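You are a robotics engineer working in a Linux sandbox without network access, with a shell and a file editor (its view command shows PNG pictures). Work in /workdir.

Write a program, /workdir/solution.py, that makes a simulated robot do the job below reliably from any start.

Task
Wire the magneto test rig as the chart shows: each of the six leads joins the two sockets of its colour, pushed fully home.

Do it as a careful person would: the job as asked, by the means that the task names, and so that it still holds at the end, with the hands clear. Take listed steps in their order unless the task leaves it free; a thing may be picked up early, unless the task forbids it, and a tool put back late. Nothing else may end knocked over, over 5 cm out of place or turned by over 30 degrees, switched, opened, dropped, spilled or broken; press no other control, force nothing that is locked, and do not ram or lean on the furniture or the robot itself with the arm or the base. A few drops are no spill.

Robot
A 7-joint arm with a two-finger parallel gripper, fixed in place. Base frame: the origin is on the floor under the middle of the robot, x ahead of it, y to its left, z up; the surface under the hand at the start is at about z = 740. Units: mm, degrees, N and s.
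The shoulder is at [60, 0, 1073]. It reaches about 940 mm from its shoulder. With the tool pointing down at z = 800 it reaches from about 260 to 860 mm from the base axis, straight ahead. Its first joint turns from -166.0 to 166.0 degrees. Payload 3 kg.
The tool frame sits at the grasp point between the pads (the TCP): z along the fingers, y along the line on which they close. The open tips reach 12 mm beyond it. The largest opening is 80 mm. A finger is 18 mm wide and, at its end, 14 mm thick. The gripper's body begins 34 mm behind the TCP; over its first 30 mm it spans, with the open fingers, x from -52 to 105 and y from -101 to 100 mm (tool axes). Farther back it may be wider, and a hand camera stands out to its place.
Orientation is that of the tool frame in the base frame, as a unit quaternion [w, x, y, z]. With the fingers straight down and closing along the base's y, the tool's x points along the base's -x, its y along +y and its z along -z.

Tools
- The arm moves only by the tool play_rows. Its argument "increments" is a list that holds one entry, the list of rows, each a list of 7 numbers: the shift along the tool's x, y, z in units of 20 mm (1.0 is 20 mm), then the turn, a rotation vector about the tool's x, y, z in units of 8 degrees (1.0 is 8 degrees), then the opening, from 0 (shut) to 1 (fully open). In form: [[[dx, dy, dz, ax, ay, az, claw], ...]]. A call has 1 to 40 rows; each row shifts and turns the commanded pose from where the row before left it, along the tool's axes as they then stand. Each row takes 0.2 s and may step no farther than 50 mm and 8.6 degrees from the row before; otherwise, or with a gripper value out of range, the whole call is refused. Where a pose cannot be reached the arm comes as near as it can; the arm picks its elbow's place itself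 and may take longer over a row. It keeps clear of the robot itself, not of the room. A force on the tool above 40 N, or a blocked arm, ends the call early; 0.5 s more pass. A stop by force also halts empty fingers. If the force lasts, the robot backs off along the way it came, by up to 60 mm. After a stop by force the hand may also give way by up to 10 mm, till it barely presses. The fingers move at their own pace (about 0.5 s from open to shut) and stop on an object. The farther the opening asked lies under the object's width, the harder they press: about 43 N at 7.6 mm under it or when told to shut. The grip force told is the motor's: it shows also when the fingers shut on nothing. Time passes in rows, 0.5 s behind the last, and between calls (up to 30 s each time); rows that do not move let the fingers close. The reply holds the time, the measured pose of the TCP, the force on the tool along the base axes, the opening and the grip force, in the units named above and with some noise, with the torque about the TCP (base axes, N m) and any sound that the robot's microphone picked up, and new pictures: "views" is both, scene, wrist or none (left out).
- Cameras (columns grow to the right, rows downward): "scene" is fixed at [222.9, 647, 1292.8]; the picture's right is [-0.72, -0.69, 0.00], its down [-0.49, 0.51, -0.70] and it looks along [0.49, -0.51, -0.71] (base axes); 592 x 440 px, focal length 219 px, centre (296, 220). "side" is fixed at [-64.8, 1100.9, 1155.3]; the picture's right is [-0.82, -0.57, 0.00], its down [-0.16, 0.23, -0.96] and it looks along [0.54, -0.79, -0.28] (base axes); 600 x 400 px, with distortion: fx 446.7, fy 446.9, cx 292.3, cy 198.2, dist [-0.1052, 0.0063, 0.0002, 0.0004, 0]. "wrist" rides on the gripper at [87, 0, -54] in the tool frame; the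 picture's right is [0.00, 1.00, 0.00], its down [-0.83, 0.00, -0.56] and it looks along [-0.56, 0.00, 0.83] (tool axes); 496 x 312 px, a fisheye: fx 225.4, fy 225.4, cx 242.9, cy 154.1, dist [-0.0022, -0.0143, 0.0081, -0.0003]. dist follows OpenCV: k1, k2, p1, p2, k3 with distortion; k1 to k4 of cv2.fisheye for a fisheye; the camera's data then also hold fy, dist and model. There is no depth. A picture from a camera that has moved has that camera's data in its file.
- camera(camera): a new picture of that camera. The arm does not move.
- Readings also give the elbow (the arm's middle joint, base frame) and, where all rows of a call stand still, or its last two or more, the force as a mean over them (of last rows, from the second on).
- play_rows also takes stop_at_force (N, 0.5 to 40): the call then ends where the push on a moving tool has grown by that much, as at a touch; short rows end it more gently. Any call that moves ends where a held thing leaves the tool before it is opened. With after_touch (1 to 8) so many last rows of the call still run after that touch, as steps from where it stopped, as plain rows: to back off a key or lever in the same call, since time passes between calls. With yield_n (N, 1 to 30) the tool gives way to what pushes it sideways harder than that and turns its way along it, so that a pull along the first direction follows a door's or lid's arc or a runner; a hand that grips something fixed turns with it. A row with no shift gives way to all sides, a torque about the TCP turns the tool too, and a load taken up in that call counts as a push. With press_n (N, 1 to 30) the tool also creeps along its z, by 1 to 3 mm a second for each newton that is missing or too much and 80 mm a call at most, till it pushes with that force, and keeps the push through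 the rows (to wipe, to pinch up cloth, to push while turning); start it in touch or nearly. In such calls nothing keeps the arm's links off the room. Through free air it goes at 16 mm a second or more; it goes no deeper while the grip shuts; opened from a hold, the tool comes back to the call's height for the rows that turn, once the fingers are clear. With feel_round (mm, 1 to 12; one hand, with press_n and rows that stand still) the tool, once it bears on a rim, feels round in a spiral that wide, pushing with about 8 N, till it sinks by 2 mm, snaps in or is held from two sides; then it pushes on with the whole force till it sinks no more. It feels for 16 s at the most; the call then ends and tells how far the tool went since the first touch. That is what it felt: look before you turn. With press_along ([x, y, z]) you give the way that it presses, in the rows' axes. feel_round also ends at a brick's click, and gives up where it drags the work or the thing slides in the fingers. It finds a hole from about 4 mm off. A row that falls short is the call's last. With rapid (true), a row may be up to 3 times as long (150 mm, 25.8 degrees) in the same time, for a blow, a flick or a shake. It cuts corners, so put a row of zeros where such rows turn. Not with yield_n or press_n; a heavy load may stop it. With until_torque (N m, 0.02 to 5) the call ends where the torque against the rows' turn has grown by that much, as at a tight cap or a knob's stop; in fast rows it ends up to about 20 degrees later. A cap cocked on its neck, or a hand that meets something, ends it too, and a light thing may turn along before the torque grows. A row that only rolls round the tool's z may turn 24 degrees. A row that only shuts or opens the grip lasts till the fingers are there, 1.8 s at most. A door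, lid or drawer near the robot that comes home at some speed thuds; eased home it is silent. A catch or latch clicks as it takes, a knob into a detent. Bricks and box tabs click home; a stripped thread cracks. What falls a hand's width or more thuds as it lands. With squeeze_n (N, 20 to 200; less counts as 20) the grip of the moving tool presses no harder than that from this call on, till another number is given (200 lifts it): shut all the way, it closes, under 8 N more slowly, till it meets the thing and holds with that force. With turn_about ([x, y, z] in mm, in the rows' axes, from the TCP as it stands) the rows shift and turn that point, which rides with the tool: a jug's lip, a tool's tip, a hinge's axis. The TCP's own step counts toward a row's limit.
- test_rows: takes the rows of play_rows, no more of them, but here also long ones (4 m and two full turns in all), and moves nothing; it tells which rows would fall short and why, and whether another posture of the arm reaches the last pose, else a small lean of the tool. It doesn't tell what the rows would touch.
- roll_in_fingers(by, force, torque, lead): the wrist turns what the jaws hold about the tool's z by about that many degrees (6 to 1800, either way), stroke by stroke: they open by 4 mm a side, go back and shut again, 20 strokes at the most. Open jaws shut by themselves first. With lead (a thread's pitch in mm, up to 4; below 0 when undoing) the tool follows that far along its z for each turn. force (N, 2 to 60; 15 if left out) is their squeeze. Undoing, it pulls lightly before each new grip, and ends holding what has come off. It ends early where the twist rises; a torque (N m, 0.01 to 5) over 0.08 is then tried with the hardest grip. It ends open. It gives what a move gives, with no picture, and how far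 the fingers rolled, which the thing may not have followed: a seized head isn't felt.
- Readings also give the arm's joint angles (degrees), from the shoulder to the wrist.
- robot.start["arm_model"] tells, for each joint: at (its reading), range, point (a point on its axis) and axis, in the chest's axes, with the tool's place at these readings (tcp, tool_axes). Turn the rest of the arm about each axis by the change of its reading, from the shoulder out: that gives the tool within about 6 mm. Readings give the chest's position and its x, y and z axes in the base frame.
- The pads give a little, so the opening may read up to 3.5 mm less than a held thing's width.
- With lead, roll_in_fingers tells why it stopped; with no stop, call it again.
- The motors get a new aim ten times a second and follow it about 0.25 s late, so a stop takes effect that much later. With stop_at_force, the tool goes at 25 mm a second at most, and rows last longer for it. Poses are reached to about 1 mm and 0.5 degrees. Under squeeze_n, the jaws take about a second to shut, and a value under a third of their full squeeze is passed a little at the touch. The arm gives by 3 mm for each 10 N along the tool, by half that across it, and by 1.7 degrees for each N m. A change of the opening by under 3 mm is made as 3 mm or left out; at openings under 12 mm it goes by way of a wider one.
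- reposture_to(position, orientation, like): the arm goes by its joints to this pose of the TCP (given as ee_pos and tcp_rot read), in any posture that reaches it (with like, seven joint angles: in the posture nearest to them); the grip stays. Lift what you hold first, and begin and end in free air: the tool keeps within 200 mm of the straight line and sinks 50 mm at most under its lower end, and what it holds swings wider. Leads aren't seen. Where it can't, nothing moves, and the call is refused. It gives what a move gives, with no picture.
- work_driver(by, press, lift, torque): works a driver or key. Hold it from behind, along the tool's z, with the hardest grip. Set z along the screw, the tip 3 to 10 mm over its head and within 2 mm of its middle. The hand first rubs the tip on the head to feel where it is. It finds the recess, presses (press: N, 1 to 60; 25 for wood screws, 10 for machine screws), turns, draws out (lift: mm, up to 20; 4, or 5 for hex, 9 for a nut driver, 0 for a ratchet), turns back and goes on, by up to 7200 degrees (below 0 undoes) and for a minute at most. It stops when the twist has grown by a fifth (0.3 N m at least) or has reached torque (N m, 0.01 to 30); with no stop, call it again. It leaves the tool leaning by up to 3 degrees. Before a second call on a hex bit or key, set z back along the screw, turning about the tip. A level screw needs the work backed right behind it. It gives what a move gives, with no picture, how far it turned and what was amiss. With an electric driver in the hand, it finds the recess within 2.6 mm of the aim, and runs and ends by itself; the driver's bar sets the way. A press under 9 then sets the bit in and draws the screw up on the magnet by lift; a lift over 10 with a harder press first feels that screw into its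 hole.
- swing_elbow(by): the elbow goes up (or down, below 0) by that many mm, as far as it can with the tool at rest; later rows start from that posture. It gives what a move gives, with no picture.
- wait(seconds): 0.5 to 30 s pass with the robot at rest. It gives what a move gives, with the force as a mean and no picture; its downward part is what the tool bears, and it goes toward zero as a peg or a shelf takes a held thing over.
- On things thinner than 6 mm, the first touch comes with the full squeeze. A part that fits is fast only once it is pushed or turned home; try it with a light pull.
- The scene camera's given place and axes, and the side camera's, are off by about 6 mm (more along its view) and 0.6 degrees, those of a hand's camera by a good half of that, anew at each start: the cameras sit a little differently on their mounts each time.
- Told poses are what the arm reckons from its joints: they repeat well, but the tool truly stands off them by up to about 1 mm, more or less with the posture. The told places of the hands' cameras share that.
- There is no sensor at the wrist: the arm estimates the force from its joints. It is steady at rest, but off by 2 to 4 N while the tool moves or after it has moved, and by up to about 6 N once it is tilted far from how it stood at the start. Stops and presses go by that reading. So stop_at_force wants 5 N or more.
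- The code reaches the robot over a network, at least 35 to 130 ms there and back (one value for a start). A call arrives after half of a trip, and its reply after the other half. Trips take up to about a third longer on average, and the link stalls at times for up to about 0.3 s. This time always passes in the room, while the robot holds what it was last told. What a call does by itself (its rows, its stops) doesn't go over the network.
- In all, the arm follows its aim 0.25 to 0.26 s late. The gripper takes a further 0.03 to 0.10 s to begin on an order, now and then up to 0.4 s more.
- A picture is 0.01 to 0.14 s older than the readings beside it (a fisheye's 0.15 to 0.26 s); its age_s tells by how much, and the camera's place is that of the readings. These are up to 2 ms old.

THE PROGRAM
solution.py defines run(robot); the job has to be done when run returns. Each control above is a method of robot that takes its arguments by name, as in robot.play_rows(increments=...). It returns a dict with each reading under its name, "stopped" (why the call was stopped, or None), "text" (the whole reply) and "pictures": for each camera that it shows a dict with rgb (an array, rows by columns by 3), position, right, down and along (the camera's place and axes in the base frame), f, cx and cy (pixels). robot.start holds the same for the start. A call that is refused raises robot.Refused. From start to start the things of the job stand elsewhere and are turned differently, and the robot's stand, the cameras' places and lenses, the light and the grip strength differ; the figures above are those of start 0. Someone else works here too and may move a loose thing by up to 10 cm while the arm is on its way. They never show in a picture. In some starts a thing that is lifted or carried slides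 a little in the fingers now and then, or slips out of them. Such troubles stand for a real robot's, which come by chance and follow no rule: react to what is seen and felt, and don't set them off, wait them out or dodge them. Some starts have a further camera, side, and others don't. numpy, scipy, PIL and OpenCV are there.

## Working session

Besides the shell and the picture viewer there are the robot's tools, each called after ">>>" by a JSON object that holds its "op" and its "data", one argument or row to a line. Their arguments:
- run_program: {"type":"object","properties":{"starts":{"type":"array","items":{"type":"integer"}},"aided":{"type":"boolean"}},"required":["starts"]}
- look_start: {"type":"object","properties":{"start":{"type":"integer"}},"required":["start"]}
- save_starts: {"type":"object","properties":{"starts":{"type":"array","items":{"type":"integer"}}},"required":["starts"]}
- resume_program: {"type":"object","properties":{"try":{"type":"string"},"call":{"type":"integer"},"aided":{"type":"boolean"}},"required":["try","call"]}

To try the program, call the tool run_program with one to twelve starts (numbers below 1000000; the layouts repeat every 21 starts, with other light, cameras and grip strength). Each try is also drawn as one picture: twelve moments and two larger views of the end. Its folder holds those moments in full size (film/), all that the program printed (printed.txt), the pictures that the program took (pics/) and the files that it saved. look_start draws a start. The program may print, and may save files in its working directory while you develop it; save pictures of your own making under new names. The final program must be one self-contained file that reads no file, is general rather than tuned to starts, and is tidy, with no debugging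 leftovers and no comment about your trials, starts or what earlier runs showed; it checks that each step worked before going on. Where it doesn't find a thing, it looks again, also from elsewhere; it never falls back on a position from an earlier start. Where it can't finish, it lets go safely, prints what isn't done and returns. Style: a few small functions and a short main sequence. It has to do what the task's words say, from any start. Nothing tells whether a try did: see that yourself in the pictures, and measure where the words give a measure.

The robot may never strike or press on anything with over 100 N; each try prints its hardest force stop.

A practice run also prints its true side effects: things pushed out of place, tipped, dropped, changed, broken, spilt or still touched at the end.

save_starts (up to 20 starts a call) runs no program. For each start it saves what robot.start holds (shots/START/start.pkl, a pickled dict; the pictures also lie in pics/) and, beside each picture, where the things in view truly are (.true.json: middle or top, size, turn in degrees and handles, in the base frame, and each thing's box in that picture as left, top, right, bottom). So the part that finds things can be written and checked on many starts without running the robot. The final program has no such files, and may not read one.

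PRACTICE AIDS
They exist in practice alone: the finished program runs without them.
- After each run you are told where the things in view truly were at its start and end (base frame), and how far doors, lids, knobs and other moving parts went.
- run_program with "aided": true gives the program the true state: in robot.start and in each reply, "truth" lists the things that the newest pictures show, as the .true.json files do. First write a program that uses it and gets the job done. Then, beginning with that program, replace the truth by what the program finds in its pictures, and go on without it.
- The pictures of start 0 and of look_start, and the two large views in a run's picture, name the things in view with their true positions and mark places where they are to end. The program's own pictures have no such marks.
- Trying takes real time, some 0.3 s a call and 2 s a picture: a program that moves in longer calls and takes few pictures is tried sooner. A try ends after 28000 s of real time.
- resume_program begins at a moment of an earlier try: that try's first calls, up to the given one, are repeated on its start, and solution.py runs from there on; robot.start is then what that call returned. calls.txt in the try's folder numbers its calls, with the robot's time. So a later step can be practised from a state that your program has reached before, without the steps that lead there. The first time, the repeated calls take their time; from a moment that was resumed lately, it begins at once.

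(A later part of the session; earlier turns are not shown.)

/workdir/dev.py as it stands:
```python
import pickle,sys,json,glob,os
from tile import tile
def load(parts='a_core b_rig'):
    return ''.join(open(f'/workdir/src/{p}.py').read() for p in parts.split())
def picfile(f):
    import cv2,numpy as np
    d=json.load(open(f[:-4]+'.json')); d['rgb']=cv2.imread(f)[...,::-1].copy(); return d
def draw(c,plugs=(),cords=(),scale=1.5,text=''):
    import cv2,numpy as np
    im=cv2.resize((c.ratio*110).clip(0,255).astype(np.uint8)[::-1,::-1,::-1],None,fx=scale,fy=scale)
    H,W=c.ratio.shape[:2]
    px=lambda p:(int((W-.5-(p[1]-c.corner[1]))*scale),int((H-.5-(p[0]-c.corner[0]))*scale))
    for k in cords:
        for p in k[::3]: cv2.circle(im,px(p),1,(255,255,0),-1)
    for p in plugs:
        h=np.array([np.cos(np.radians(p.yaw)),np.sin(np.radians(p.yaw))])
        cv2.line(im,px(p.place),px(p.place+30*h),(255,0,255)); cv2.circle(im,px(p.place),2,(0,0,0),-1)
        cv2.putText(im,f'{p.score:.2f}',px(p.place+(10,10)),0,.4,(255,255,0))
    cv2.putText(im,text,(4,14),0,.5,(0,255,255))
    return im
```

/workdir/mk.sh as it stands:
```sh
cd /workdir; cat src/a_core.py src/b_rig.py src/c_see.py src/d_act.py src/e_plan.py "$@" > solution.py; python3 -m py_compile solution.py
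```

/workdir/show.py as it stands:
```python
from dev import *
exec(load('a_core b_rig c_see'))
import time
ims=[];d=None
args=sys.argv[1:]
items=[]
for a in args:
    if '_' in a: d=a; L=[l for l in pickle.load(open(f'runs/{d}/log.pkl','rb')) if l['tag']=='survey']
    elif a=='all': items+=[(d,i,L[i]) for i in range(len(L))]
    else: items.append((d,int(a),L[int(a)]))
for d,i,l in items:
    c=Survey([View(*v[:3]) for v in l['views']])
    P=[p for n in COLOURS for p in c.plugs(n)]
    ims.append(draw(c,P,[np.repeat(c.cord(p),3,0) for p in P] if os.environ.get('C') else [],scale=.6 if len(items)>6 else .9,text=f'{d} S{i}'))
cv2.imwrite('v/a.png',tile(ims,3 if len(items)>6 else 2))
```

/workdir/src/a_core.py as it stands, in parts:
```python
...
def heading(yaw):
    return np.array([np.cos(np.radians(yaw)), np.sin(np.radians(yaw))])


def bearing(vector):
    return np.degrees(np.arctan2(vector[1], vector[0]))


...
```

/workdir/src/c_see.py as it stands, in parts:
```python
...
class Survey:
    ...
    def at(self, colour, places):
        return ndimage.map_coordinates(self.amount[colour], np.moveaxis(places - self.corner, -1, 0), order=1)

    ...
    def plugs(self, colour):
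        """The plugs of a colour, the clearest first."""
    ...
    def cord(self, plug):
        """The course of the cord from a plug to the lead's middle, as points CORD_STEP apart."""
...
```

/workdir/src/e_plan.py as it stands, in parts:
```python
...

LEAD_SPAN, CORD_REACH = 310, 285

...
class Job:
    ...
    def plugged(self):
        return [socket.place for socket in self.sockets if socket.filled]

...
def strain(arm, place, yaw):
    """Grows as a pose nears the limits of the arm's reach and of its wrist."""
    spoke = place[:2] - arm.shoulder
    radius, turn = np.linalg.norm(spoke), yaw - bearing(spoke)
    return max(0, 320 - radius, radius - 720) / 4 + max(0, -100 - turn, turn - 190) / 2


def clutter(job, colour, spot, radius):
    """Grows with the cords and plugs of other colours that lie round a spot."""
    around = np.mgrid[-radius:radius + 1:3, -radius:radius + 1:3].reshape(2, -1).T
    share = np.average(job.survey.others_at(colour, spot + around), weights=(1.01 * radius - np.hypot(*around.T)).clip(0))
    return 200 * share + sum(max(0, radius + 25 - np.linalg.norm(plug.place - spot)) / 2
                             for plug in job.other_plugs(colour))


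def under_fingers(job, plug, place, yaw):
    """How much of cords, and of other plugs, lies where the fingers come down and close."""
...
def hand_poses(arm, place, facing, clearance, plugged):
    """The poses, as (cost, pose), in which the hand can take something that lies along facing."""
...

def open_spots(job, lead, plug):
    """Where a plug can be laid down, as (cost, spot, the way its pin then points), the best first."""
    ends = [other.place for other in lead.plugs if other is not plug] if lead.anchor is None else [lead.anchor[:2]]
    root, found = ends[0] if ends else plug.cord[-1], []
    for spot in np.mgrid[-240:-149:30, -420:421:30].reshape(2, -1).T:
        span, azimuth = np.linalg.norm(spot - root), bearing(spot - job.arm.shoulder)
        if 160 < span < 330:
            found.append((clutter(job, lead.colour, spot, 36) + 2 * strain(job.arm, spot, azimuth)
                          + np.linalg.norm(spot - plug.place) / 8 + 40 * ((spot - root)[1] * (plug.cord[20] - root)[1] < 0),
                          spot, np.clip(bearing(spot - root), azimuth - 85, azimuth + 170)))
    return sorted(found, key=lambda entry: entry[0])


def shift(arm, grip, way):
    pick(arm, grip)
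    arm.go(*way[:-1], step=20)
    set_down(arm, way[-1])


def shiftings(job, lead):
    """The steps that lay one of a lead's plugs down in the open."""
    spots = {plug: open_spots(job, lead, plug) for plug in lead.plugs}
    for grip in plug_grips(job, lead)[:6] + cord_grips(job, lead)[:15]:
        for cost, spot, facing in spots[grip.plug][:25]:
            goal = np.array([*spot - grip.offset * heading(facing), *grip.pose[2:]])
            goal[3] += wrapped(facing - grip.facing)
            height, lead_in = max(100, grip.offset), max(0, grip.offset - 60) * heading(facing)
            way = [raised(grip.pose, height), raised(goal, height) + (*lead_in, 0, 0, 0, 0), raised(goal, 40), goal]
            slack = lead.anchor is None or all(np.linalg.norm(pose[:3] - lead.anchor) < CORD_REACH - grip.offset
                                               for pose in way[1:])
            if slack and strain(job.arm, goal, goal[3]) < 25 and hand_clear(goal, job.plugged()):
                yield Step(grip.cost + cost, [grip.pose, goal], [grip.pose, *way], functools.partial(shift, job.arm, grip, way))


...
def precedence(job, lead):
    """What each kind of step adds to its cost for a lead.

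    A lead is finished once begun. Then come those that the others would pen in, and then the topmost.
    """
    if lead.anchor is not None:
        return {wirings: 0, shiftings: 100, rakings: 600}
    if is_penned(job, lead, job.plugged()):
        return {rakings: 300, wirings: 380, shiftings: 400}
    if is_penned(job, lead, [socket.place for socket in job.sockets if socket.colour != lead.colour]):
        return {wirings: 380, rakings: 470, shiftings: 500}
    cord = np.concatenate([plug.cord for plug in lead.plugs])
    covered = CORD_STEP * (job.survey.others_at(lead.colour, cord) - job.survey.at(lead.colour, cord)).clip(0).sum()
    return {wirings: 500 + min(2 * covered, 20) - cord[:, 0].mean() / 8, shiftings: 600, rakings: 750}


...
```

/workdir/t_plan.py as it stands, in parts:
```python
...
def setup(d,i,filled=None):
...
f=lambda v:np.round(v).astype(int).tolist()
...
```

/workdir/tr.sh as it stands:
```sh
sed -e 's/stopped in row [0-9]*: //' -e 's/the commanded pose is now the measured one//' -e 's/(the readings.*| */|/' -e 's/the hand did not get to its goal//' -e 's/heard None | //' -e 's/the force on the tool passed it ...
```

```bash
cd /workdir && python3 t_plan.py 014_start11 1 | grep 'orange\|blue'; python3 t_plan.py 014_start11 10 78 -26 | grep 'orange\|blue'; cat > t_x.py <<'EOF'
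from t_plan import *
job=setup('014_start0',6,[-200,26,252])
lead=[l for l in job.leads if l.colour=='yellow'][0]; p=lead.plugs[0]
for i in range(7,26,2):
    place, facing = p.cord[i], bearing(p.cord[i - 2] - p.cord[i + 2])
    print(i,f(place),round(facing),under_fingers(job,p,place,facing),job.survey.at('yellow',p.cord[i-1:i+2]).round(2),[(round(c),f(q[3:])) for c,q in hand_poses(job.arm,place,facing,.3,job.plugged())])
print([(round(c),f(s),round(a)) for c,s,a in open_spots(job,lead,p)])
EOF
python3 t_x.py
```

```text
orange wirings 515 0 []
orange shiftings 600 375 (30, [-85, 285, 14, 42, 10, 0], [-175, 282, 14, 93, 10, 0])
orange rakings 750 34 (0, [-46, 307, 16, 0, 28, 0], [-160, 307, 16, 0, 28, 0])
blue wirings 517 0 []
blue shiftings 600 375 (19, [-98, 338, 16, 67, 10, -5], [-179, 348, 16, 91, 10, -5])
blue rakings 750 32 (1, [-146, 125, 16, 0, 28, 0], [-226, 125, 16, 0, 28, 0])
orange wirings 515 0 []
orange shiftings 600 375 (27, [-84, 285, 14, 43, 10, 0], [-153, 282, 14, 88, 10, 0])
orange rakings 750 34 (0, [-46, 307, 16, 0, 28, 0], [-160, 307, 16, 0, 28, 0])
blue wirings 517 0 []
blue shiftings 600 375 (17, [-102, 327, 14, 62, 10, 0], [-154, 336, 14, 86, 10, 0])
blue rakings 750 32 (1, [-145, 125, 16, 0, 28, 0], [-225, 125, 16, 0, 28, 0])
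7 [-17, -173] -76 (np.int64(4), np.int64(0)) [0.79 1.   1.  ] []
9 [-21, -161] -70 (np.int64(0), np.int64(0)) [1.   0.98 0.87] []
11 [-25, -150] -66 (np.int64(0), np.int64(0)) [0.87 0.84 0.81] []
13 [-31, -139] -61 (np.int64(0), np.int64(0)) [0.81 0.8  0.75] []
15 [-37, -129] -55 (np.int64(0), np.int64(0)) [0.75 0.74 0.75] []
17 [-44, -120] -46 (np.int64(0), np.int64(0)) [0.75 0.68 0.66] []
19 [-53, -112] -34 (np.int64(0), np.int64(0)) [0.66 0.62 0.66] [(18, [-34, 28, 5])]
21 [-64, -106] -19 (np.int64(0), np.int64(0)) [0.66 0.67 0.67] [(0, [-19, 10, 0]), (2, [-19, 0, 0]), (2, [-19, 20, 0]), (4, [-19, 28, 0]), (6, [161, -15, 0])]
23 [-76, -104] 2 (np.int64(0), np.int64(0)) [0.67 0.72 0.71] [(0, [2, 10, 0]), (2, [2, 0, 0]), (2, [2, 20, 0]), (4, [2, 28, 0]), (6, [2, -15, 0]), (6, [182, -15, 0])]
25 [-87, -107] 30 (np.int64(0), np.int64(0)) [0.71 0.81 0.79] [(45, [-150, -15, 5]), (0, [30, 10, -5]), (2, [30, 0, 0]), (5, [30, 20, -5]), (18, [30, 28, -5]), (6, [210, -15, 5])]
[(26, [-210, -180], 173), (29, [-210, -150], 164), (29, [-240, -150], 166), (30, [-240, -120], 158), (33, [-240, -180], 174), (34, [-210, -120], 155), (35, [-240, -90], 151), (39, [-210, -90], 147), (41, [-240, 0], 135), (42, [-150, 0], 119), (43, [-150, 30], 116), (45, [-240, -60], 145), (45, [-240, -30], 140), (46, [-150, 60], 113), (47, [-210, -60], 141), (48, [-180, -120], 151), (50, [-210, -30], 135), (50, [-180, 90], 116), (51, [-150, 90], 111), (53, [-180, -90], 142), (53, [-210, 0], 131), (53, [-150, -60], 129), (55, [-240, 30], 131), (63, [-240, 60], 128), (64, [-210, -210], -65), (65, [-180, -330], -87), (65, [-150, -30], 123), (66, [-210, -240], -70), (67, [-180, -360], -92), (68, [-180, 0], 125), (70, [-180, -390], -97), (71, [-150, -420], -100), (72, [-210, -270], -76), (73, [-180, -420], -102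), (73, [-210, -300], -81), (73, [-150, -390], -96), (75, [-210, -330], -87), (75, [-210, -420], -103), (76, [-210, -390], -98), (76, [-180, -300], -82), (76, [-210, -360], -92), (77, [-210, 60], 123), (79, [-240, -210], -63), (79, [-180, -60], 135), (80, [-210, 30], 127), (81, [-180, 60], 119), (83, [-150, -330], -87), (84, [-150, -360], -91), (84, [-240, -240], -69), (86, [-180, 30], 122), (88, [-240, -270], -75), (91, [-240, -420], -105), (91, [-240, -300], -81), (93, [-240, -390], -99), (93, [-240, -330], -87), (94, [-180, -30], 130), (94, [-240, -360], -93)]
```

```bash
cd /workdir && python3 - <<'EOF'
s=open('src/e_plan.py').read()
a=s.index('def open_spots'); b=s.index('def shift(')
s=s[:a]+'''def open_spots(job, lead, plug):
    """Where a plug can be laid down, as (cost, spot, the way its pin then points), the best first."""
    ends = [other.place for other in lead.plugs if other is not plug] if lead.anchor is None else [lead.anchor[:2]]
    root, found = ends[0] if ends else plug.cord[-1], []
    for spot in np.mgrid[-240:-149:30, -420:421:30].reshape(2, -1).T:
        outward, azimuth = spot - root, bearing(spot - job.arm.shoulder)
        if 160 < np.linalg.norm(outward) < 330:
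            cost = (clutter(job, lead.colour, spot, 36) + np.linalg.norm(spot - plug.place) / 8
                    + 40 * (outward[1] * (plug.cord[20] - root)[1] < 0) + 2 * strain(job.arm, spot, azimuth))
            found += [(cost + abs(bend) / 4, spot, facing) for bend in (0, 25, 50)
                      for facing in [bearing(outward) - bend * np.sign(outward[1])] if -85 < facing - azimuth < 170]
    return sorted(found, key=lambda entry: entry[0])


'''+s[b:]
s=s.replace("spots[grip.plug][:25]","spots[grip.plug][:60]")
s=s.replace("height, lead_in = max(100, grip.offset), max(0, grip.offset - 60) * heading(facing)","height, lead_in = max(100, .8 * grip.offset), max(0, grip.offset / 2 - 30) * heading(facing)")
s=s.replace("LEAD_SPAN, CORD_REACH = 310, 285","LEAD_SPAN, CORD_REACH = 310, 295")
s=s.replace("return {wirings: 0, shiftings: 100, rakings: 600}","return {wirings: 0, shiftings: 100, rakings: 280}")
open('src/e_plan.py','w').write(s)
EOF
sh mk.sh src/z_log.py; Q=1 python3 t_plan.py 014_start0 6 -200 26 252;  Q=1 python3 t_plan.py 014_start11 10 78 -26; Q=1 python3 t_plan.py 014_start16 10 26
```

```text
yellow wirings 0 0 []
yellow shiftings 100 84 (54, [-67, -105, 12, -19, 0, 0], [-123, -166, 12, 158, 0, 0])
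yellow rakings 280 10 (3, [-18, -124, 16, 0, 28, 0], [-160, -124, 16, 0, 28, 0])
blue wirings 0 0 []
blue shiftings 100 489 (22, [-190, 167, 14, 114, 10, 0], [-132, 148, 14, 128, 10, 0])
blue rakings 280 2 (5, [-144, 136, 16, 0, 28, 0], [-230, 136, 16, 0, 28, 0])
0.8385109901428223
red wirings 0 0 []
red shiftings 100 410 (38, [-67, 231, 14, -14, 10, 0], [-121, 172, 14, 131, 10, 0])
red rakings 280 17 (2, [-18, 223, 16, 0, 28, 0], [-160, 223, 16, 0, 28, 0])
orange wirings 515 0 []
blue wirings 517 0 []
white rakings 300 34 (0, [-65, -335, 16, 0, 28, 0], [-160, -335, 16, 0, 28, 0])
white wirings 380 8 (68, [-98, -86, 20, 67, 10, -5], [-11, -345, 60, 0, 10, 0])
white shiftings 400 1059 (16, [-79, -394, 15, 79, 10, 0], [-150, -390, 15, 80, 10, 0])
0.7855856418609619
blue wirings 0 36 (37, [-68, 37, 18, -28, 10, 0], [-11, 200, 58, 0, 10, 0])
blue shiftings 100 757 (55, [-68, 37, 18, -28, 10, 0], [-150, 150, 18, 132, 10, 0])
blue rakings 280 17 (2, [-75, 91, 16, 0, 28, 0], [-160, 91, 16, 0, 28, 0])
0.638033390045166
```

>>> {"op": "run_program", "data": {
  "starts": [0,11,16,7,2,15]
}}

```text
start 0: the program ran to its end; ended at 884 s after 779 calls; force stops 2, the hardest at 48 N; side effects: none; picture: runs/016_start0/film.png
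truly, at the start (base frame, mm): orange lead middle [533.0, 577.0, 742.0]; orange plug middle [541.0, 742.0, 746.0], turned 20.0 degrees; orange plug middle [524.0, 412.0, 746.0], turned 32.0 degrees; blue lead middle [457.0, 466.0, 742.0]; blue plug middle [411.0, 625.0, 746.0], turned 179.0 degrees; blue plug middle [503.0, 308.0, 746.0], turned -179.0 degrees; red lead middle [331.0, 422.0, 742.0]; red plug middle [366.0, 583.0, 746.0], turned 6.0 degrees; red plug middle [296.0, 261.0, 746.0], turned 13.0 degrees; yellow lead middle [366.0, 28.0, 742.0]; yellow plug middle [346.0, 192.0, 746.0], turned 172.0 degrees; yellow plug middle [386.0, -136.0, 746.0], turned 173.0 degrees; green lead middle [391.0, 205.0, 744.0]; green plug middle [379.0, 369.0, 746.0], turned -166.0 degrees; green plug middle [422.0, 44.0, 746.0], turned -76.0 degrees; white lead middle [416.0, 122.0, 744.0]
truly, at the end (base frame, mm): orange lead middle [495.0, 586.0, 763.0]; orange plug middle [566.0, 572.0, 785.0], turned -131.0 degrees; orange plug middle [566.0, 665.0, 785.0], turned -138.0 degrees; blue lead middle [489.0, 440.0, 766.0]; blue plug middle [566.0, 520.0, 785.0], turned -66.0 degrees; blue plug middle [566.0, 346.0, 785.0], turned 138.0 degrees; red lead middle [478.0, 440.0, 765.0]; red plug middle [566.0, 398.0, 785.0], turned -61.0 degrees; red plug middle [566.0, 468.0, 785.0], turned 116.0 degrees; yellow lead middle [489.0, 213.0, 765.0]; yellow plug middle [566.0, 120.0, 785.0], turned -39.0 degrees; yellow plug middle [566.0, 294.0, 785.0], turned 136.0 degrees; green lead middle [478.0, 214.0, 766.0]; green plug middle [566.0, 172.0, 785.0], turned 90.0 degrees; green plug middle [566.0, 242.0, 785.0], turned 90.0 degrees; white lead middle [480.0, 30.0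, 764.0]
Trying again: the green plug did not go home.
All six leads are wired.

start 11: the program ran to its end; ended at 900 s after 739 calls; force stops 1, the hardest at 42 N; side effects: none; picture: runs/016_start11/film.png
truly, at the start (base frame, mm): orange lead middle [491.0, 444.0, 742.0]; orange plug middle [494.0, 609.0, 746.0], turned 22.0 degrees; orange plug middle [490.0, 279.0, 746.0], turned 34.0 degrees; blue lead middle [450.0, 446.0, 742.0]; blue plug middle [442.0, 611.0, 746.0], turned 165.0 degrees; blue plug middle [458.0, 282.0, 746.0], turned 167.0 degrees; red lead middle [398.0, 538.0, 742.0]; red plug middle [413.0, 702.0, 746.0], turned 12.0 degrees; red plug middle [382.0, 373.0, 746.0], turned 20.0 degrees; yellow lead middle [405.0, -76.0, 744.0]; yellow plug middle [467.0, 75.0, 746.0], turned -120.0 degrees; yellow plug middle [370.0, -237.0, 746.0], turned 40.0 degrees; green lead middle [349.0, 30.0, 742.0]; green plug middle [371.0, 194.0, 746.0], turned 24.0 degrees; green plug middle [326.0, -133.0, 746.0], turned 18.0 degrees; white lead middle [430.0, -11.0, 742.0]
truly, at the end (base frame, mm): orange lead middle [443.0, 487.0, 765.0]; orange plug middle [516.0, 565.0, 785.0], turned 18.0 degrees; orange plug middle [516.0, 472.0, 785.0], turned 62.0 degrees; blue lead middle [437.0, 339.0, 770.0]; blue plug middle [516.0, 246.0, 785.0], turned -100.0 degrees; blue plug middle [516.0, 420.0, 785.0], turned 77.0 degrees; red lead middle [429.0, 340.0, 764.0]; red plug middle [516.0, 298.0, 785.0], turned -63.0 degrees; red plug middle [516.0, 368.0, 785.0], turned 96.0 degrees; yellow lead middle [439.0, 113.0, 766.0]; yellow plug middle [516.0, 194.0, 785.0], turned 171.0 degrees; yellow plug middle [516.0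, 20.0, 785.0], turned -155.0 degrees; green lead middle [429.0, 114.0, 764.0]; green plug middle [516.0, 72.0, 785.0], turned 48.0 degrees; green plug middle [516.0, 142.0, 785.0], turned 138.0 degrees; white lead middle [429.0, -68.0, 766.0]
All six leads are wired.

start 16: the program ran to its end; ended at 751 s after 658 calls; force stops 2, the hardest at 40 N; side effects: none; picture: runs/016_start16/film.png
truly, at the start (base frame, mm): orange lead middle [590.0, 526.0, 742.0]; orange plug middle [575.0, 690.0, 746.0], turned 28.0 degrees; orange plug middle [632.0, 367.0, 746.0], turned -178.0 degrees; blue lead middle [562.0, 430.0, 742.0]; blue plug middle [523.0, 591.0, 746.0], turned 102.0 degrees; blue plug middle [604.0, 271.0, 746.0], turned 137.0 degrees; red lead middle [492.0, 531.0, 742.0]; red plug middle [459.0, 692.0, 746.0], turned 29.0 degrees; red plug middle [525.0, 369.0, 746.0], turned 37.0 degrees; yellow lead middle [452.0, -39.0, 742.0]; yellow plug middle [407.0, 120.0, 746.0], turned -179.0 degrees; yellow plug middle [497.0, -198.0, 746.0], turned -178.0 degrees; green lead middle [504.0, 80.0, 742.0]; green plug middle [528.0, 242.0, 746.0], turned 87.0 degrees; green plug middle [506.0, -83.0, 746.0], turned -150.0 degrees; white lead middle [542.0, 87.0, 744.0]
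truly, at the end (base frame, mm): orange lead middle [585.0, 546.0, 765.0]; orange plug middle [666.0, 615.0, 785.0], turned 89.0 degrees; orange plug middle [666.0, 522.0, 785.0], turned 167.0 degrees; blue lead middle [590.0, 389.0, 763.0]; blue plug middle [666.0, 470.0, 785.0], turned -22.0 degrees; blue plug middle [666.0, 296.0, 785.0], turned -113.0 degrees; red lead middle [588.0, 354.0, 764.0]; red plug middle [666.0, 418.0, 785.0], turned -53.0 degrees; red plug middle [666.0, 348.0, 785.0], turned -144.0 degrees; yellow lead middle [587.0, 163.0, 769.0]; yellow plug middle [666.0, 244.0, 785.0], turned -23.0 degrees; yellow plug middle [666.0, 70.0, 785.0], turned -155.0 degrees; green lead middle [580.0, 163.0, 763.0]; green plug middle [666.0, 122.0, 785.0], turned -65.0 degrees; green plug middle [666.0, 192.0, 785.0], turned 123.0 degrees; white lead middle [579.0, -18.0, 766.0]
Trying again: the orange plug did not go home.
All six leads are wired.

start 7: the program ran to its end; ended at 680 s after 563 calls; force stops 0; side effects: none; picture: runs/016_start7/film.png
truly, at the start (base frame, mm): orange lead middle [328.0, 517.0, 743.0]; orange plug middle [258.0, 666.0, 746.0], turned -106.0 degrees; orange plug middle [388.0, 364.0, 746.0], turned -73.0 degrees; blue lead middle [340.0, 515.0, 744.0]; blue plug middle [190.0, 580.0, 746.0], turned -68.0 degrees; blue plug middle [466.0, 417.0, 746.0], turned 58.0 degrees; red lead middle [351.0, 413.0, 742.0]; red plug middle [225.0, 519.0, 746.0], turned -17.0 degrees; red plug middle [478.0, 307.0, 746.0], turned 3.0 degrees; yellow lead middle [545.0, 52.0, 744.0]; yellow plug middle [469.0, 197.0, 746.0], turned -101.0 degrees; yellow plug middle [647.0, -77.0, 746.0], turned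 73.0 degrees; green lead middle [534.0, 98.0, 742.0]; green plug middle [388.0, 172.0, 746.0], turned 40.0 degrees; green plug middle [680.0, 26.0, 746.0], turned 10.0 degrees; white lead middle [670.0, 222.0, 742.0]
truly, at the end (base frame, mm): orange lead middle [286.0, 533.0, 764.0]; orange plug middle [385.0, 557.0, 785.0], turned -11.0 degrees; orange plug middle [319.0, 623.0, 785.0], turned -91.0 degrees; blue lead middle [424.0, 408.0, 766.0]; blue plug middle [544.0, 397.0, 785.0], turned 123.0 degrees; blue plug middle [421.0, 520.0, 785.0], turned 107.0 degrees; red lead middle [415.0, 403.0, 765.0]; red plug middle [458.0, 484.0, 785.0], turned -5.0 degrees; red plug middle [508.0, 434.0, 785.0], turned 174.0 degrees; yellow lead middle [584.0, 249.0, 766.0]; yellow plug middle [704.0, 238.0, 785.0], turned -22.0 degrees; yellow plug middle [581.0, 361.0, 785.0], turned 34.0 degrees; green lead middle [577.0, 241.0, 766.0]; green plug middle [667.0, 274.0, 785.0], turned 92.0 degrees; green plug middle [618.0, 324.0, 785.0], turned -63.0 degrees; white lead middle [706.0, 114.0, 765.0]
All six leads are wired.

start 2: the program ran to its end; ended at 885 s after 687 calls; force stops 0; side effects: none; picture: runs/016_start2/film.png
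truly, at the start (base frame, mm): orange lead middle [510.0, 545.0, 743.0]; orange plug middle [539.0, 707.0, 746.0], turned 85.0 degrees; orange plug middle [491.0, 381.0, 746.0], turned 70.0 degrees; blue lead middle [473.0, 488.0, 742.0]; blue plug middle [535.0, 640.0, 746.0], turned 123.0 degrees; blue plug middle [410.0, 335.0, 746.0], turned 143.0 degrees; red lead middle [331.0, 569.0, 742.0]; red plug middle [334.0, 733.0, 746.0], turned 17.0 degrees; red plug middle [329.0, 404.0, 746.0], turned 24.0 degrees; yellow lead middle [443.0, -92.0, 742.0]; yellow plug middle [419.0, 72.0, 746.0], turned 174.0 degrees; yellow plug middle [467.0, -255.0, 746.0], turned 175.0 degrees; green lead middle [346.0, 56.0, 742.0]; green plug middle [385.0, 216.0, 746.0], turned 18.0 degrees; green plug middle [307.0, -105.0, 746.0], turned 12.0 degrees; white lead middle [504.0, 110.0, 742.0]
truly, at the end (base frame, mm): orange lead middle [496.0, 536.0, 763.0]; orange plug middle [566.0, 522.0, 785.0], turned 12.0 degrees; orange plug middle [566.0, 615.0, 785.0], turned 129.0 degrees; blue lead middle [508.0, 371.0, 766.0]; blue plug middle [566.0, 296.0, 785.0], turned 4.0 degrees; blue plug middle [566.0, 470.0, 785.0], turned -141.0 degrees; red lead middle [492.0, 350.0, 764.0]; red plug middle [566.0, 348.0, 785.0], turned -174.0 degrees; red plug middle [566.0, 418.0, 785.0], turned -110.0 degrees; yellow lead middle [489.0, 163.0, 765.0]; yellow plug middle [566.0, 70.0, 785.0], turned 22.0 degrees; yellow plug middle [566.0, 244.0, 785.0], turned 128.0 degrees; green lead middle [478.0, 162.0, 764.0]; green plug middle [566.0, 192.0, 785.0], turned -16.0 degrees; green plug middle [566.0, 122.0, 785.0], turned 132.0 degrees; white lead middle [480.0, -15.0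, 766.0]
Trying again: the hand fell short of its goal.
All six leads are wired.

start 15: the program ran to its end; ended at 704 s after 620 calls; force stops 0; side effects: none; picture: runs/016_start15/film.png
truly, at the start (base frame, mm): orange lead middle [397.0, 521.0, 742.0]; orange plug middle [418.0, 685.0, 746.0], turned 86.0 degrees; orange plug middle [391.0, 357.0, 746.0], turned 122.0 degrees; blue lead middle [410.0, 521.0, 744.0]; blue plug middle [372.0, 681.0, 746.0], turned 102.0 degrees; blue plug middle [450.0, 361.0, 746.0], turned 19.0 degrees; red lead middle [326.0, 559.0, 742.0]; red plug middle [322.0, 724.0, 746.0], turned 19.0 degrees; red plug middle [330.0, 394.0, 746.0], turned 27.0 degrees; yellow lead middle [256.0, 128.0, 742.0]; yellow plug middle [261.0, 293.0, 746.0], turned 164.0 degrees; yellow plug middle [251.0, -37.0, 746.0], turned 165.0 degrees; green lead middle [414.0, -45.0, 744.0]; green plug middle [489.0, 101.0, 746.0], turned -123.0 degrees; green plug middle [355.0, -199.0, 746.0], turned 164.0 degrees; white lead middle [451.0, 65.0, 742.0]
truly, at the end (base frame, mm): orange lead middle [430.0, 575.0, 764.0]; orange plug middle [516.0, 615.0, 785.0], turned -80.0 degrees; orange plug middle [516.0, 522.0, 785.0], turned -1.0 degrees; blue lead middle [466.0, 370.0, 764.0]; blue plug middle [516.0, 470.0, 785.0], turned 58.0 degrees; blue plug middle [516.0, 296.0, 785.0], turned 178.0 degrees; red lead middle [440.0, 352.0, 764.0]; red plug middle [516.0, 418.0, 785.0], turned 54.0 degrees; red plug middle [516.0, 348.0, 785.0], turned 158.0 degrees; yellow lead middle [437.0, 163.0, 770.0]; yellow plug middle [516.0, 70.0, 785.0], turned 57.0 degrees; yellow plug middle [516.0, 244.0, 785.0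], turned -67.0 degrees; green lead middle [428.0, 163.0, 763.0]; green plug middle [516.0, 192.0, 785.0], turned -7.0 degrees; green plug middle [516.0, 122.0, 785.0], turned -172.0 degrees; white lead middle [430.0, -18.0, 765.0]
Trying again: the hand fell short of its goal.
All six leads are wired.
```

```bash
cd /workdir; cp solution.py sol_016.py; for s in 0 16; do echo == $s; sh tr.sh 016_start$s 150 | grep -v "^S.*zzz" | sed -e 's/^\(S[0-9]* t=[0-9]* n=[0-9]*\).*/\1/' | awk '!/snap \| stop/' ; done
```

```text
== 0
cal [575.3 320.2 740.4] [-0.3  -2.02 -3.2  -0.24  0.25 -0.08] 9 views
S0 t=53 n=16
  rake [-37 151 16 0 28 0] [-160 151 16 0 28 0]
S1 t=86 n=10
  wire yellow -26 roll 0.0 slant 58
  pick yellow [-190 -447 15 -84 10 0] clr 1.5 off 0 cost 0
    end -26: 24.25S2 t=140 n=11 r(-210,259,76)(-279,-54,-104) o(-148,98,-80)(-43,391,60) y(-193,-248,-96) g(-154,-272,-76)(-196,43,88) b(-91,-1,-40)(-
  wire yellow -200 roll 0.0
  pick yellow [-193 -243 15 -96 10 0] clr 1.5 off 0 cost 5
     [-19 -201 53 0 9 -0]  | stop gap 11.0 F [3 -1 -2]
    end -200: 25.0S3 t=195 n=11 r(-212,258,80)(-279,-55,-104) o(-148,98,-80)(-43,391,60) g(-154,-272,-76)(-196,44,88) b(-90,-2,-40)(-165,295,88) w(-11
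  wire blue 26 roll 0.0 slant -76
  pick blue [-94 1 15 -40 10 0] clr 1.5 off 0 cost 0
    end 26: 23.0S4 t=243 n=12 r(-210,259,76)(-279,-54,-104) o(-145,94,-88)(-43,392,56) g(-154,-272,-76)(-197,43,88) b(-134,273,84) w(-118,-352,-72)(-1
  wire blue 200 roll 0.0
  pick blue [-135 268 18 84 10 0] clr 4.5 off 0 cost 28
    end 200: 25.25S5 t=292 n=11 r(-211,259,80)(-279,-54,-104) o(-145,95,-88)(-44,391,56) g(-154,-272,-76)(-196,44,88) w(-118,-353,-72)(-170,-39,88)
  wire red 78 roll 0.0 slant -58
  pick red [-212 254 15 80 10 0] clr 1.5 off 0 cost 0
    end 78: 25.25S6 t=342 n=11 r(-267,248,132) o(-144,94,-88)(-43,391,56) g(-154,-273,-76)(-196,44,88) w(-118,-353,-72)(-171,-39,88)
  wire red 148 roll 0.0
  pick red [-264 245 15 132 10 0] clr 1.5 off 0 cost 0
    end 148: 24.75S7 t=389 n=11 o(-145,95,-88)(-43,392,56) g(-154,-272,-76)(-197,44,88) w(-118,-353,-72)(-171,-39,88)
  wire green -148 roll 0.0 slant -58
  pick green [-197 39 15 88 10 0] clr 1.5 off 0 cost 0
     [-33 -148 56 0 10 -0]  | stop gap 11.0 F [-3 -0 0]
     [-25 -148 53 -0 8 -0]  | it sank and bears agai gap 11.0 F [0 1 -0]
     [-25 -148 53 -0 8 -1]  | stop gap 11.0 F [-4 -0 2]
     [-25 -148 53 0 9 0]  | LIMIT at 48 N gap 11.0 F [-6 0 4]
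     [-23 -148 53 0 8 -0]  | LIMIT at 46 N gap 11.0 F [-6 -1 4]
  !! push_home the green plug did not go home
    end -345: None
    end -252: None
S8 t=483 n=18
  wire white -345 roll -0.0 slant -58
  pick white [-139 3 17 -72 10 5] clr 1.5 off 0 cost 6
    end -345: 25.0    end -78: None
    end -148: None
S9 t=557 n=19
  wire white -252 roll 0.0
  pick white [-203 -123 15 108 10 0] clr 1.5 off 0 cost 0
    end -252: 25.0    end -78: None
    end -148: None
S10 t=626 n=21
  wire orange 345 roll 0.0 slant 58
  pick orange [-139 95 19 251 20 0] clr 4.5 off 0 cost 42
    end 345: 25.0    end -78: None
    end -148: None
S11 t=708 n=27
  wire orange 252 roll 0.0
  pick orange [-205 128 15 252 10 0] clr 1.5 off 0 cost 3
    end 252: 24.75    end -78: None
    end -148: None
S12 t=783 n=19
  wire green -148 roll 0.0 slant -64
  pick green [-97 -110 16 -12 0 0] clr 4.5 off 0 cost 18
    end -148: 23.75S13 t=834 n=11 g(-158,103,88)
  wire green -78 roll 0.0
  pick green [-158 100 16 88 0 0] clr 4.5 off 0 cost 6
    end -78: 25.0    end -345: 25.5    end -252: 24.5    end -200: 23.75    end -148: 24.0    end -78: 25.5    end -26: 24.75    end 26: 25.25    end 
check_all True 882
== 16
cal [675.7 270.2 740.3] [ 1.68 -4.61  7.27 -0.11 -0.18 -0.22] 9 views
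S0 t=53 n=17
  rake [-46 148 16 0 28 0] [-160 148 16 0 28 0]
S1 t=87 n=11
  wire blue 26 roll 0.0 slant -52
  pick blue [-96 18 15 -40 10 0] clr 1.5 off 0 cost 0
    end 26: 24.75S2 t=135 n=12 r(-216,420,104)(-170,107,-72)? o(-144,96,-76)(-101,410,72) y(-179,-464,-76)(-267,-155,108) g(-148,-32,84)(-169,-348,-80
  wire blue 200 roll 0.0
  pick blue [-258 201 15 128 10 0] clr 1.5 off 0 cost 0
    end 200: 26.0S3 t=182 n=12 r(-216,420,100)(-169,101,-72) o(-144,95,-80)(-101,410,72) y(-179,-465,-76)(-267,-155,108) g(-148,-32,84)(-169,-349,-84)
  wire white -345 roll -0.0 slant -64
  pick white [-100 -335 17 -63 10 5] clr 1.5 off 0 cost 6
    end -345: 26.0S4 t=229 n=12 r(-216,419,100)(-168,100,-76) o(-143,95,-80)(-102,410,72) y(-179,-465,-76)(-267,-155,108) g(-147,-30,80)(-169,-349,-84
  wire white -252 roll 0.0
  pick white [-177 -114 18 96 10 0] clr 4.5 off 0 cost 27
    end -252: 24.75S5 t=276 n=12 r(-216,420,100)(-168,101,-72) o(-143,95,-80)(-101,410,72) y(-179,-465,-76)(-267,-155,108) g(-147,-30,84)(-169,-349,-8
  wire green -148 roll 0.0 slant -52
  pick green [-147 -35 15 84 10 0] clr 1.5 off 0 cost 0
    end -148: 23.5S6 t=330 n=12 r(-215,419,100)(-168,101,-72) o(-143,95,-80)(-101,410,72) y(-179,-464,-76)(-267,-155,108) g(-259,27,128)
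  wire green -78 roll 0.0
  pick green [-256 23 15 128 10 0] clr 1.5 off 0 cost 0
    end -78: 24.25S7 t=378 n=12 r(-216,420,100)(-168,100,-72) o(-143,95,-80)(-102,409,72) y(-179,-464,-76)(-267,-155,108)
  wire yellow -200 roll 0.0 slant -58
  pick yellow [-180 -459 15 -76 10 0] clr 1.5 off 0 cost 0
    end -200: 25.0S8 t=431 n=12 r(-216,420,100)(-169,101,-76) o(-144,95,-80)(-102,410,72) y(-193,28,104)
  wire yellow -26 roll 0.0
  pick yellow [-192 23 15 104 10 0] clr 1.5 off 0 cost 0
    end -26: 25.75S9 t=476 n=12 r(-169,101,-76)(-216,420,100) o(-144,95,-80)(-101,410,72)
  wire red 148 roll 0.0 slant 58
  pick red [-215 415 15 100 10 0] clr 1.5 off 0 cost 19
    end 148: 26.25S10 t=525 n=12 r(-211,-70,-112) o(-101,410,72)(-144,96,-84)
  wire red 78 roll 0.0
  pick red [-209 -66 15 248 10 0] clr 1.5 off 0 cost 16
    end 78: 24.25S11 t=578 n=12 o(-100,411,72)(-143,95,-80)
  wire orange 345 roll 16.0 slant 58
  pick orange [-144 100 15 -80 10 0] clr 1.5 off 0 cost 9
     [-22 343 53 -0 9 15]  | stop gap 11.2 F [-8 -3 -0]
     [-22 343 53 -1 8 15]  | LIMIT at 40 N gap 11.2 F [-7 -4 -1]
     [-22 343 53 -1 8 15]  | LIMIT at 40 N gap 11.2 F [-5 -5 -2]
  !! push_home the orange plug did not go home
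S12 t=640 n=22
  wire orange 345 roll 16.0 slant 58
  pick orange [-222 132 15 -80 10 0] clr 1.5 off 0 cost 13
     [-17 343 53 -0 9 16] snap | None gap 11.2 F [-27 -16 1]
    end 345: 25.5S13 t=693 n=21 o(-214,135,-108)
  wire orange 252 roll 0.0
  pick orange [-213 139 15 252 10 0] clr 1.5 off 0 cost 8
    end 252: 25.5    end 345: 25.75    end 252: 25.5    end 200: 26.25    end 148: 25.75    end 78: 23.75    end 26: 24.0    end -26: 26.0    end -78:
check_all True 749
```

View /workdir/runs/016_start2/film.png

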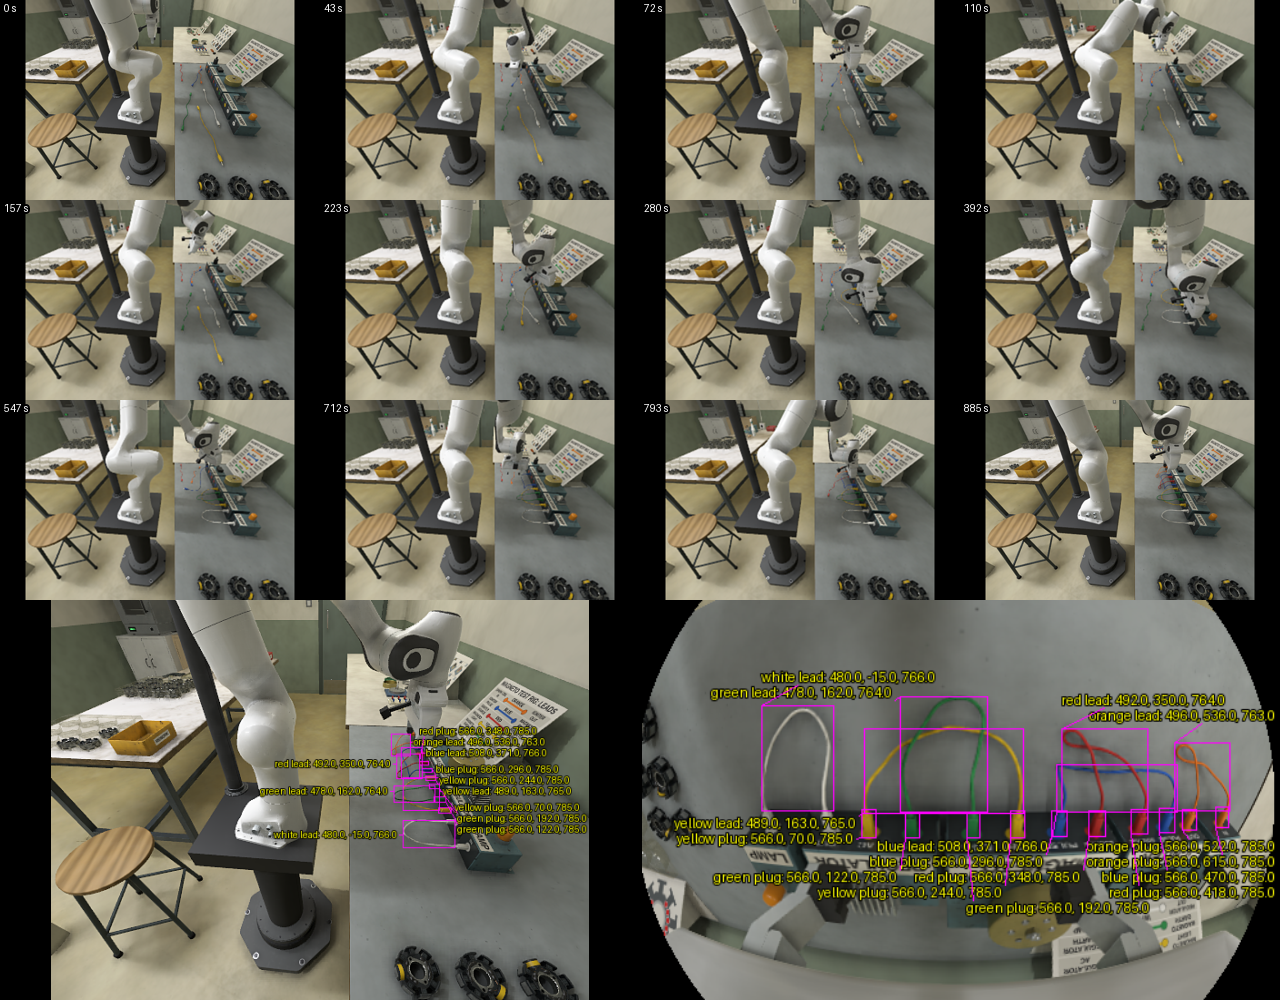

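```bash
cd /workdir && cat > tq.sh <<'EOF'
# only the unusual lines of a trace
for r in "$@"; do echo "== $r"; sed -e 's/    end -\?[0-9]*: 2[0-6]\.[0-9]*//g' runs/$r/trace.txt | awk '/^S[0-9]/{s=$1; if ($0 ~ /\?/) q=q" "s; next} /^  wire/{w=$0; next} /^  pick/{p=$0; if ($0 !~ /off 0/) print s,p; next} /snap \| stop/{next} /^cal/{print;next} /^ *$/{next} {if (w!="") {print s,w,p; w=""}; print s,$0} END{print "low score:",q}' | cut -c1-170; done
EOF
sh tq.sh 016_start11 016_start7 016_start2 016_start15; python3 show.py 016_start0 7 8 9 12 016_start2 0 1 2 3 4
```

```text
== 016_start11
cal [525.  219.7 741.1] [ 0.11  0.77 -0.39 -0.04  0.27  0.04] 9 views
S0   rake [-69 332 16 0 28 0] [-160 332 16 0 28 0]
S1   rake [-63 -335 16 0 28 0] [-160 -335 16 0 28 0]
S2   rake [-18 330 16 0 28 0] [-160 330 16 0 28 0]
S7   wire red 78 roll 0.0 slant -58   pick red [-137 464 15 56 10 0] clr 1.5 off 0 cost 11
S7     end 26: None
S7     end 200: None
S10   wire white -252 roll -0.0   pick white [-153 -98 15 101 10 0] clr 1.5 off 0 cost 8
S10      [-28 -252 53 -0 9 0]  | stop gap 11.3 F [-4 -1 3]
S10      [-27 -252 53 -0 8 0]  | LIMIT at 42 N gap 11.3 F [-6 -1 3]
S10      [-12 -252 49 -0 9 0] snap | None gap 11.3 F [-32 -0 -3]
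S11   shift to [-132 216 14 124 10 0]
S11   pick orange [-145 248 14 127 10 0] clr 0.3 off 138 cost 77
S12   shift to [-184 283 14 119 10 0]
S12   pick blue [-170 293 14 100 10 0] clr 0.3 off 54 cost 9
S16   wire orange 252 roll 0.0   pick orange [-177 123 15 247 10 0] clr 1.5 off 0 cost 10
S16 check_all True 894
low score:  S8
== 016_start7
cal [568.8 385.4 740.2] [ 4.24 -0.37 -8.17 -0.2   0.34  0.27] 9 views
S0   rake [-34 -79 16 0 28 0] [-160 -79 16 0 28 0]
S11   wire orange 345 roll 0.0 slant 58   pick orange [-160 138 18 -96 10 0] clr 4.5 off 0 cost 40
S11     end 345: 27.0
S12   wire orange 252 roll 0.0   pick orange [-210 132 15 -108 10 0] clr 1.5 off 0 cost 7
S12 check_all True 673
low score: 
== 016_start2
cal [574.4 270.1 740.6] [ 1.71  5.08 -2.88 -0.02 -0.1  -0.14] 16 views
S0   rake [-66 170 16 0 28 0] [-160 170 16 0 28 0]
S1   rake [-47 -266 16 0 28 0] [-160 -266 16 0 28 0]
S1   !! go the hand fell short of its goal [-160 -266 17 0 28 0] at [-48 -266 17 1 28 0] q [1 34 -0 151 0 -33 0]
S2   rake [-67 -54 16 0 28 0] [-160 -54 16 0 28 0]
S14   wire red 78 roll 0.0   pick red [-207 -63 15 256 10 0] clr 1.5 off 0 cost 16
S14 check_all True 879
low score: 
== 016_start15
cal [525.2 270.3 740.6] [ 1.61 -0.83  0.11  0.01  0.25  0.07] 9 views
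S0   rake [-61 -156 16 0 28 0] [-160 -156 16 0 28 0]
S0   !! go the hand fell short of its goal [-160 -156 165 0 28 0] at [-154 -156 86 0 28 -0] q [-97 86 72 173 -135 78 82]
S12   wire red 78 roll 0.0   pick red [-205 -69 15 252 10 0] clr 1.5 off 0 cost 12
S12 check_all True 702
low score: 
```

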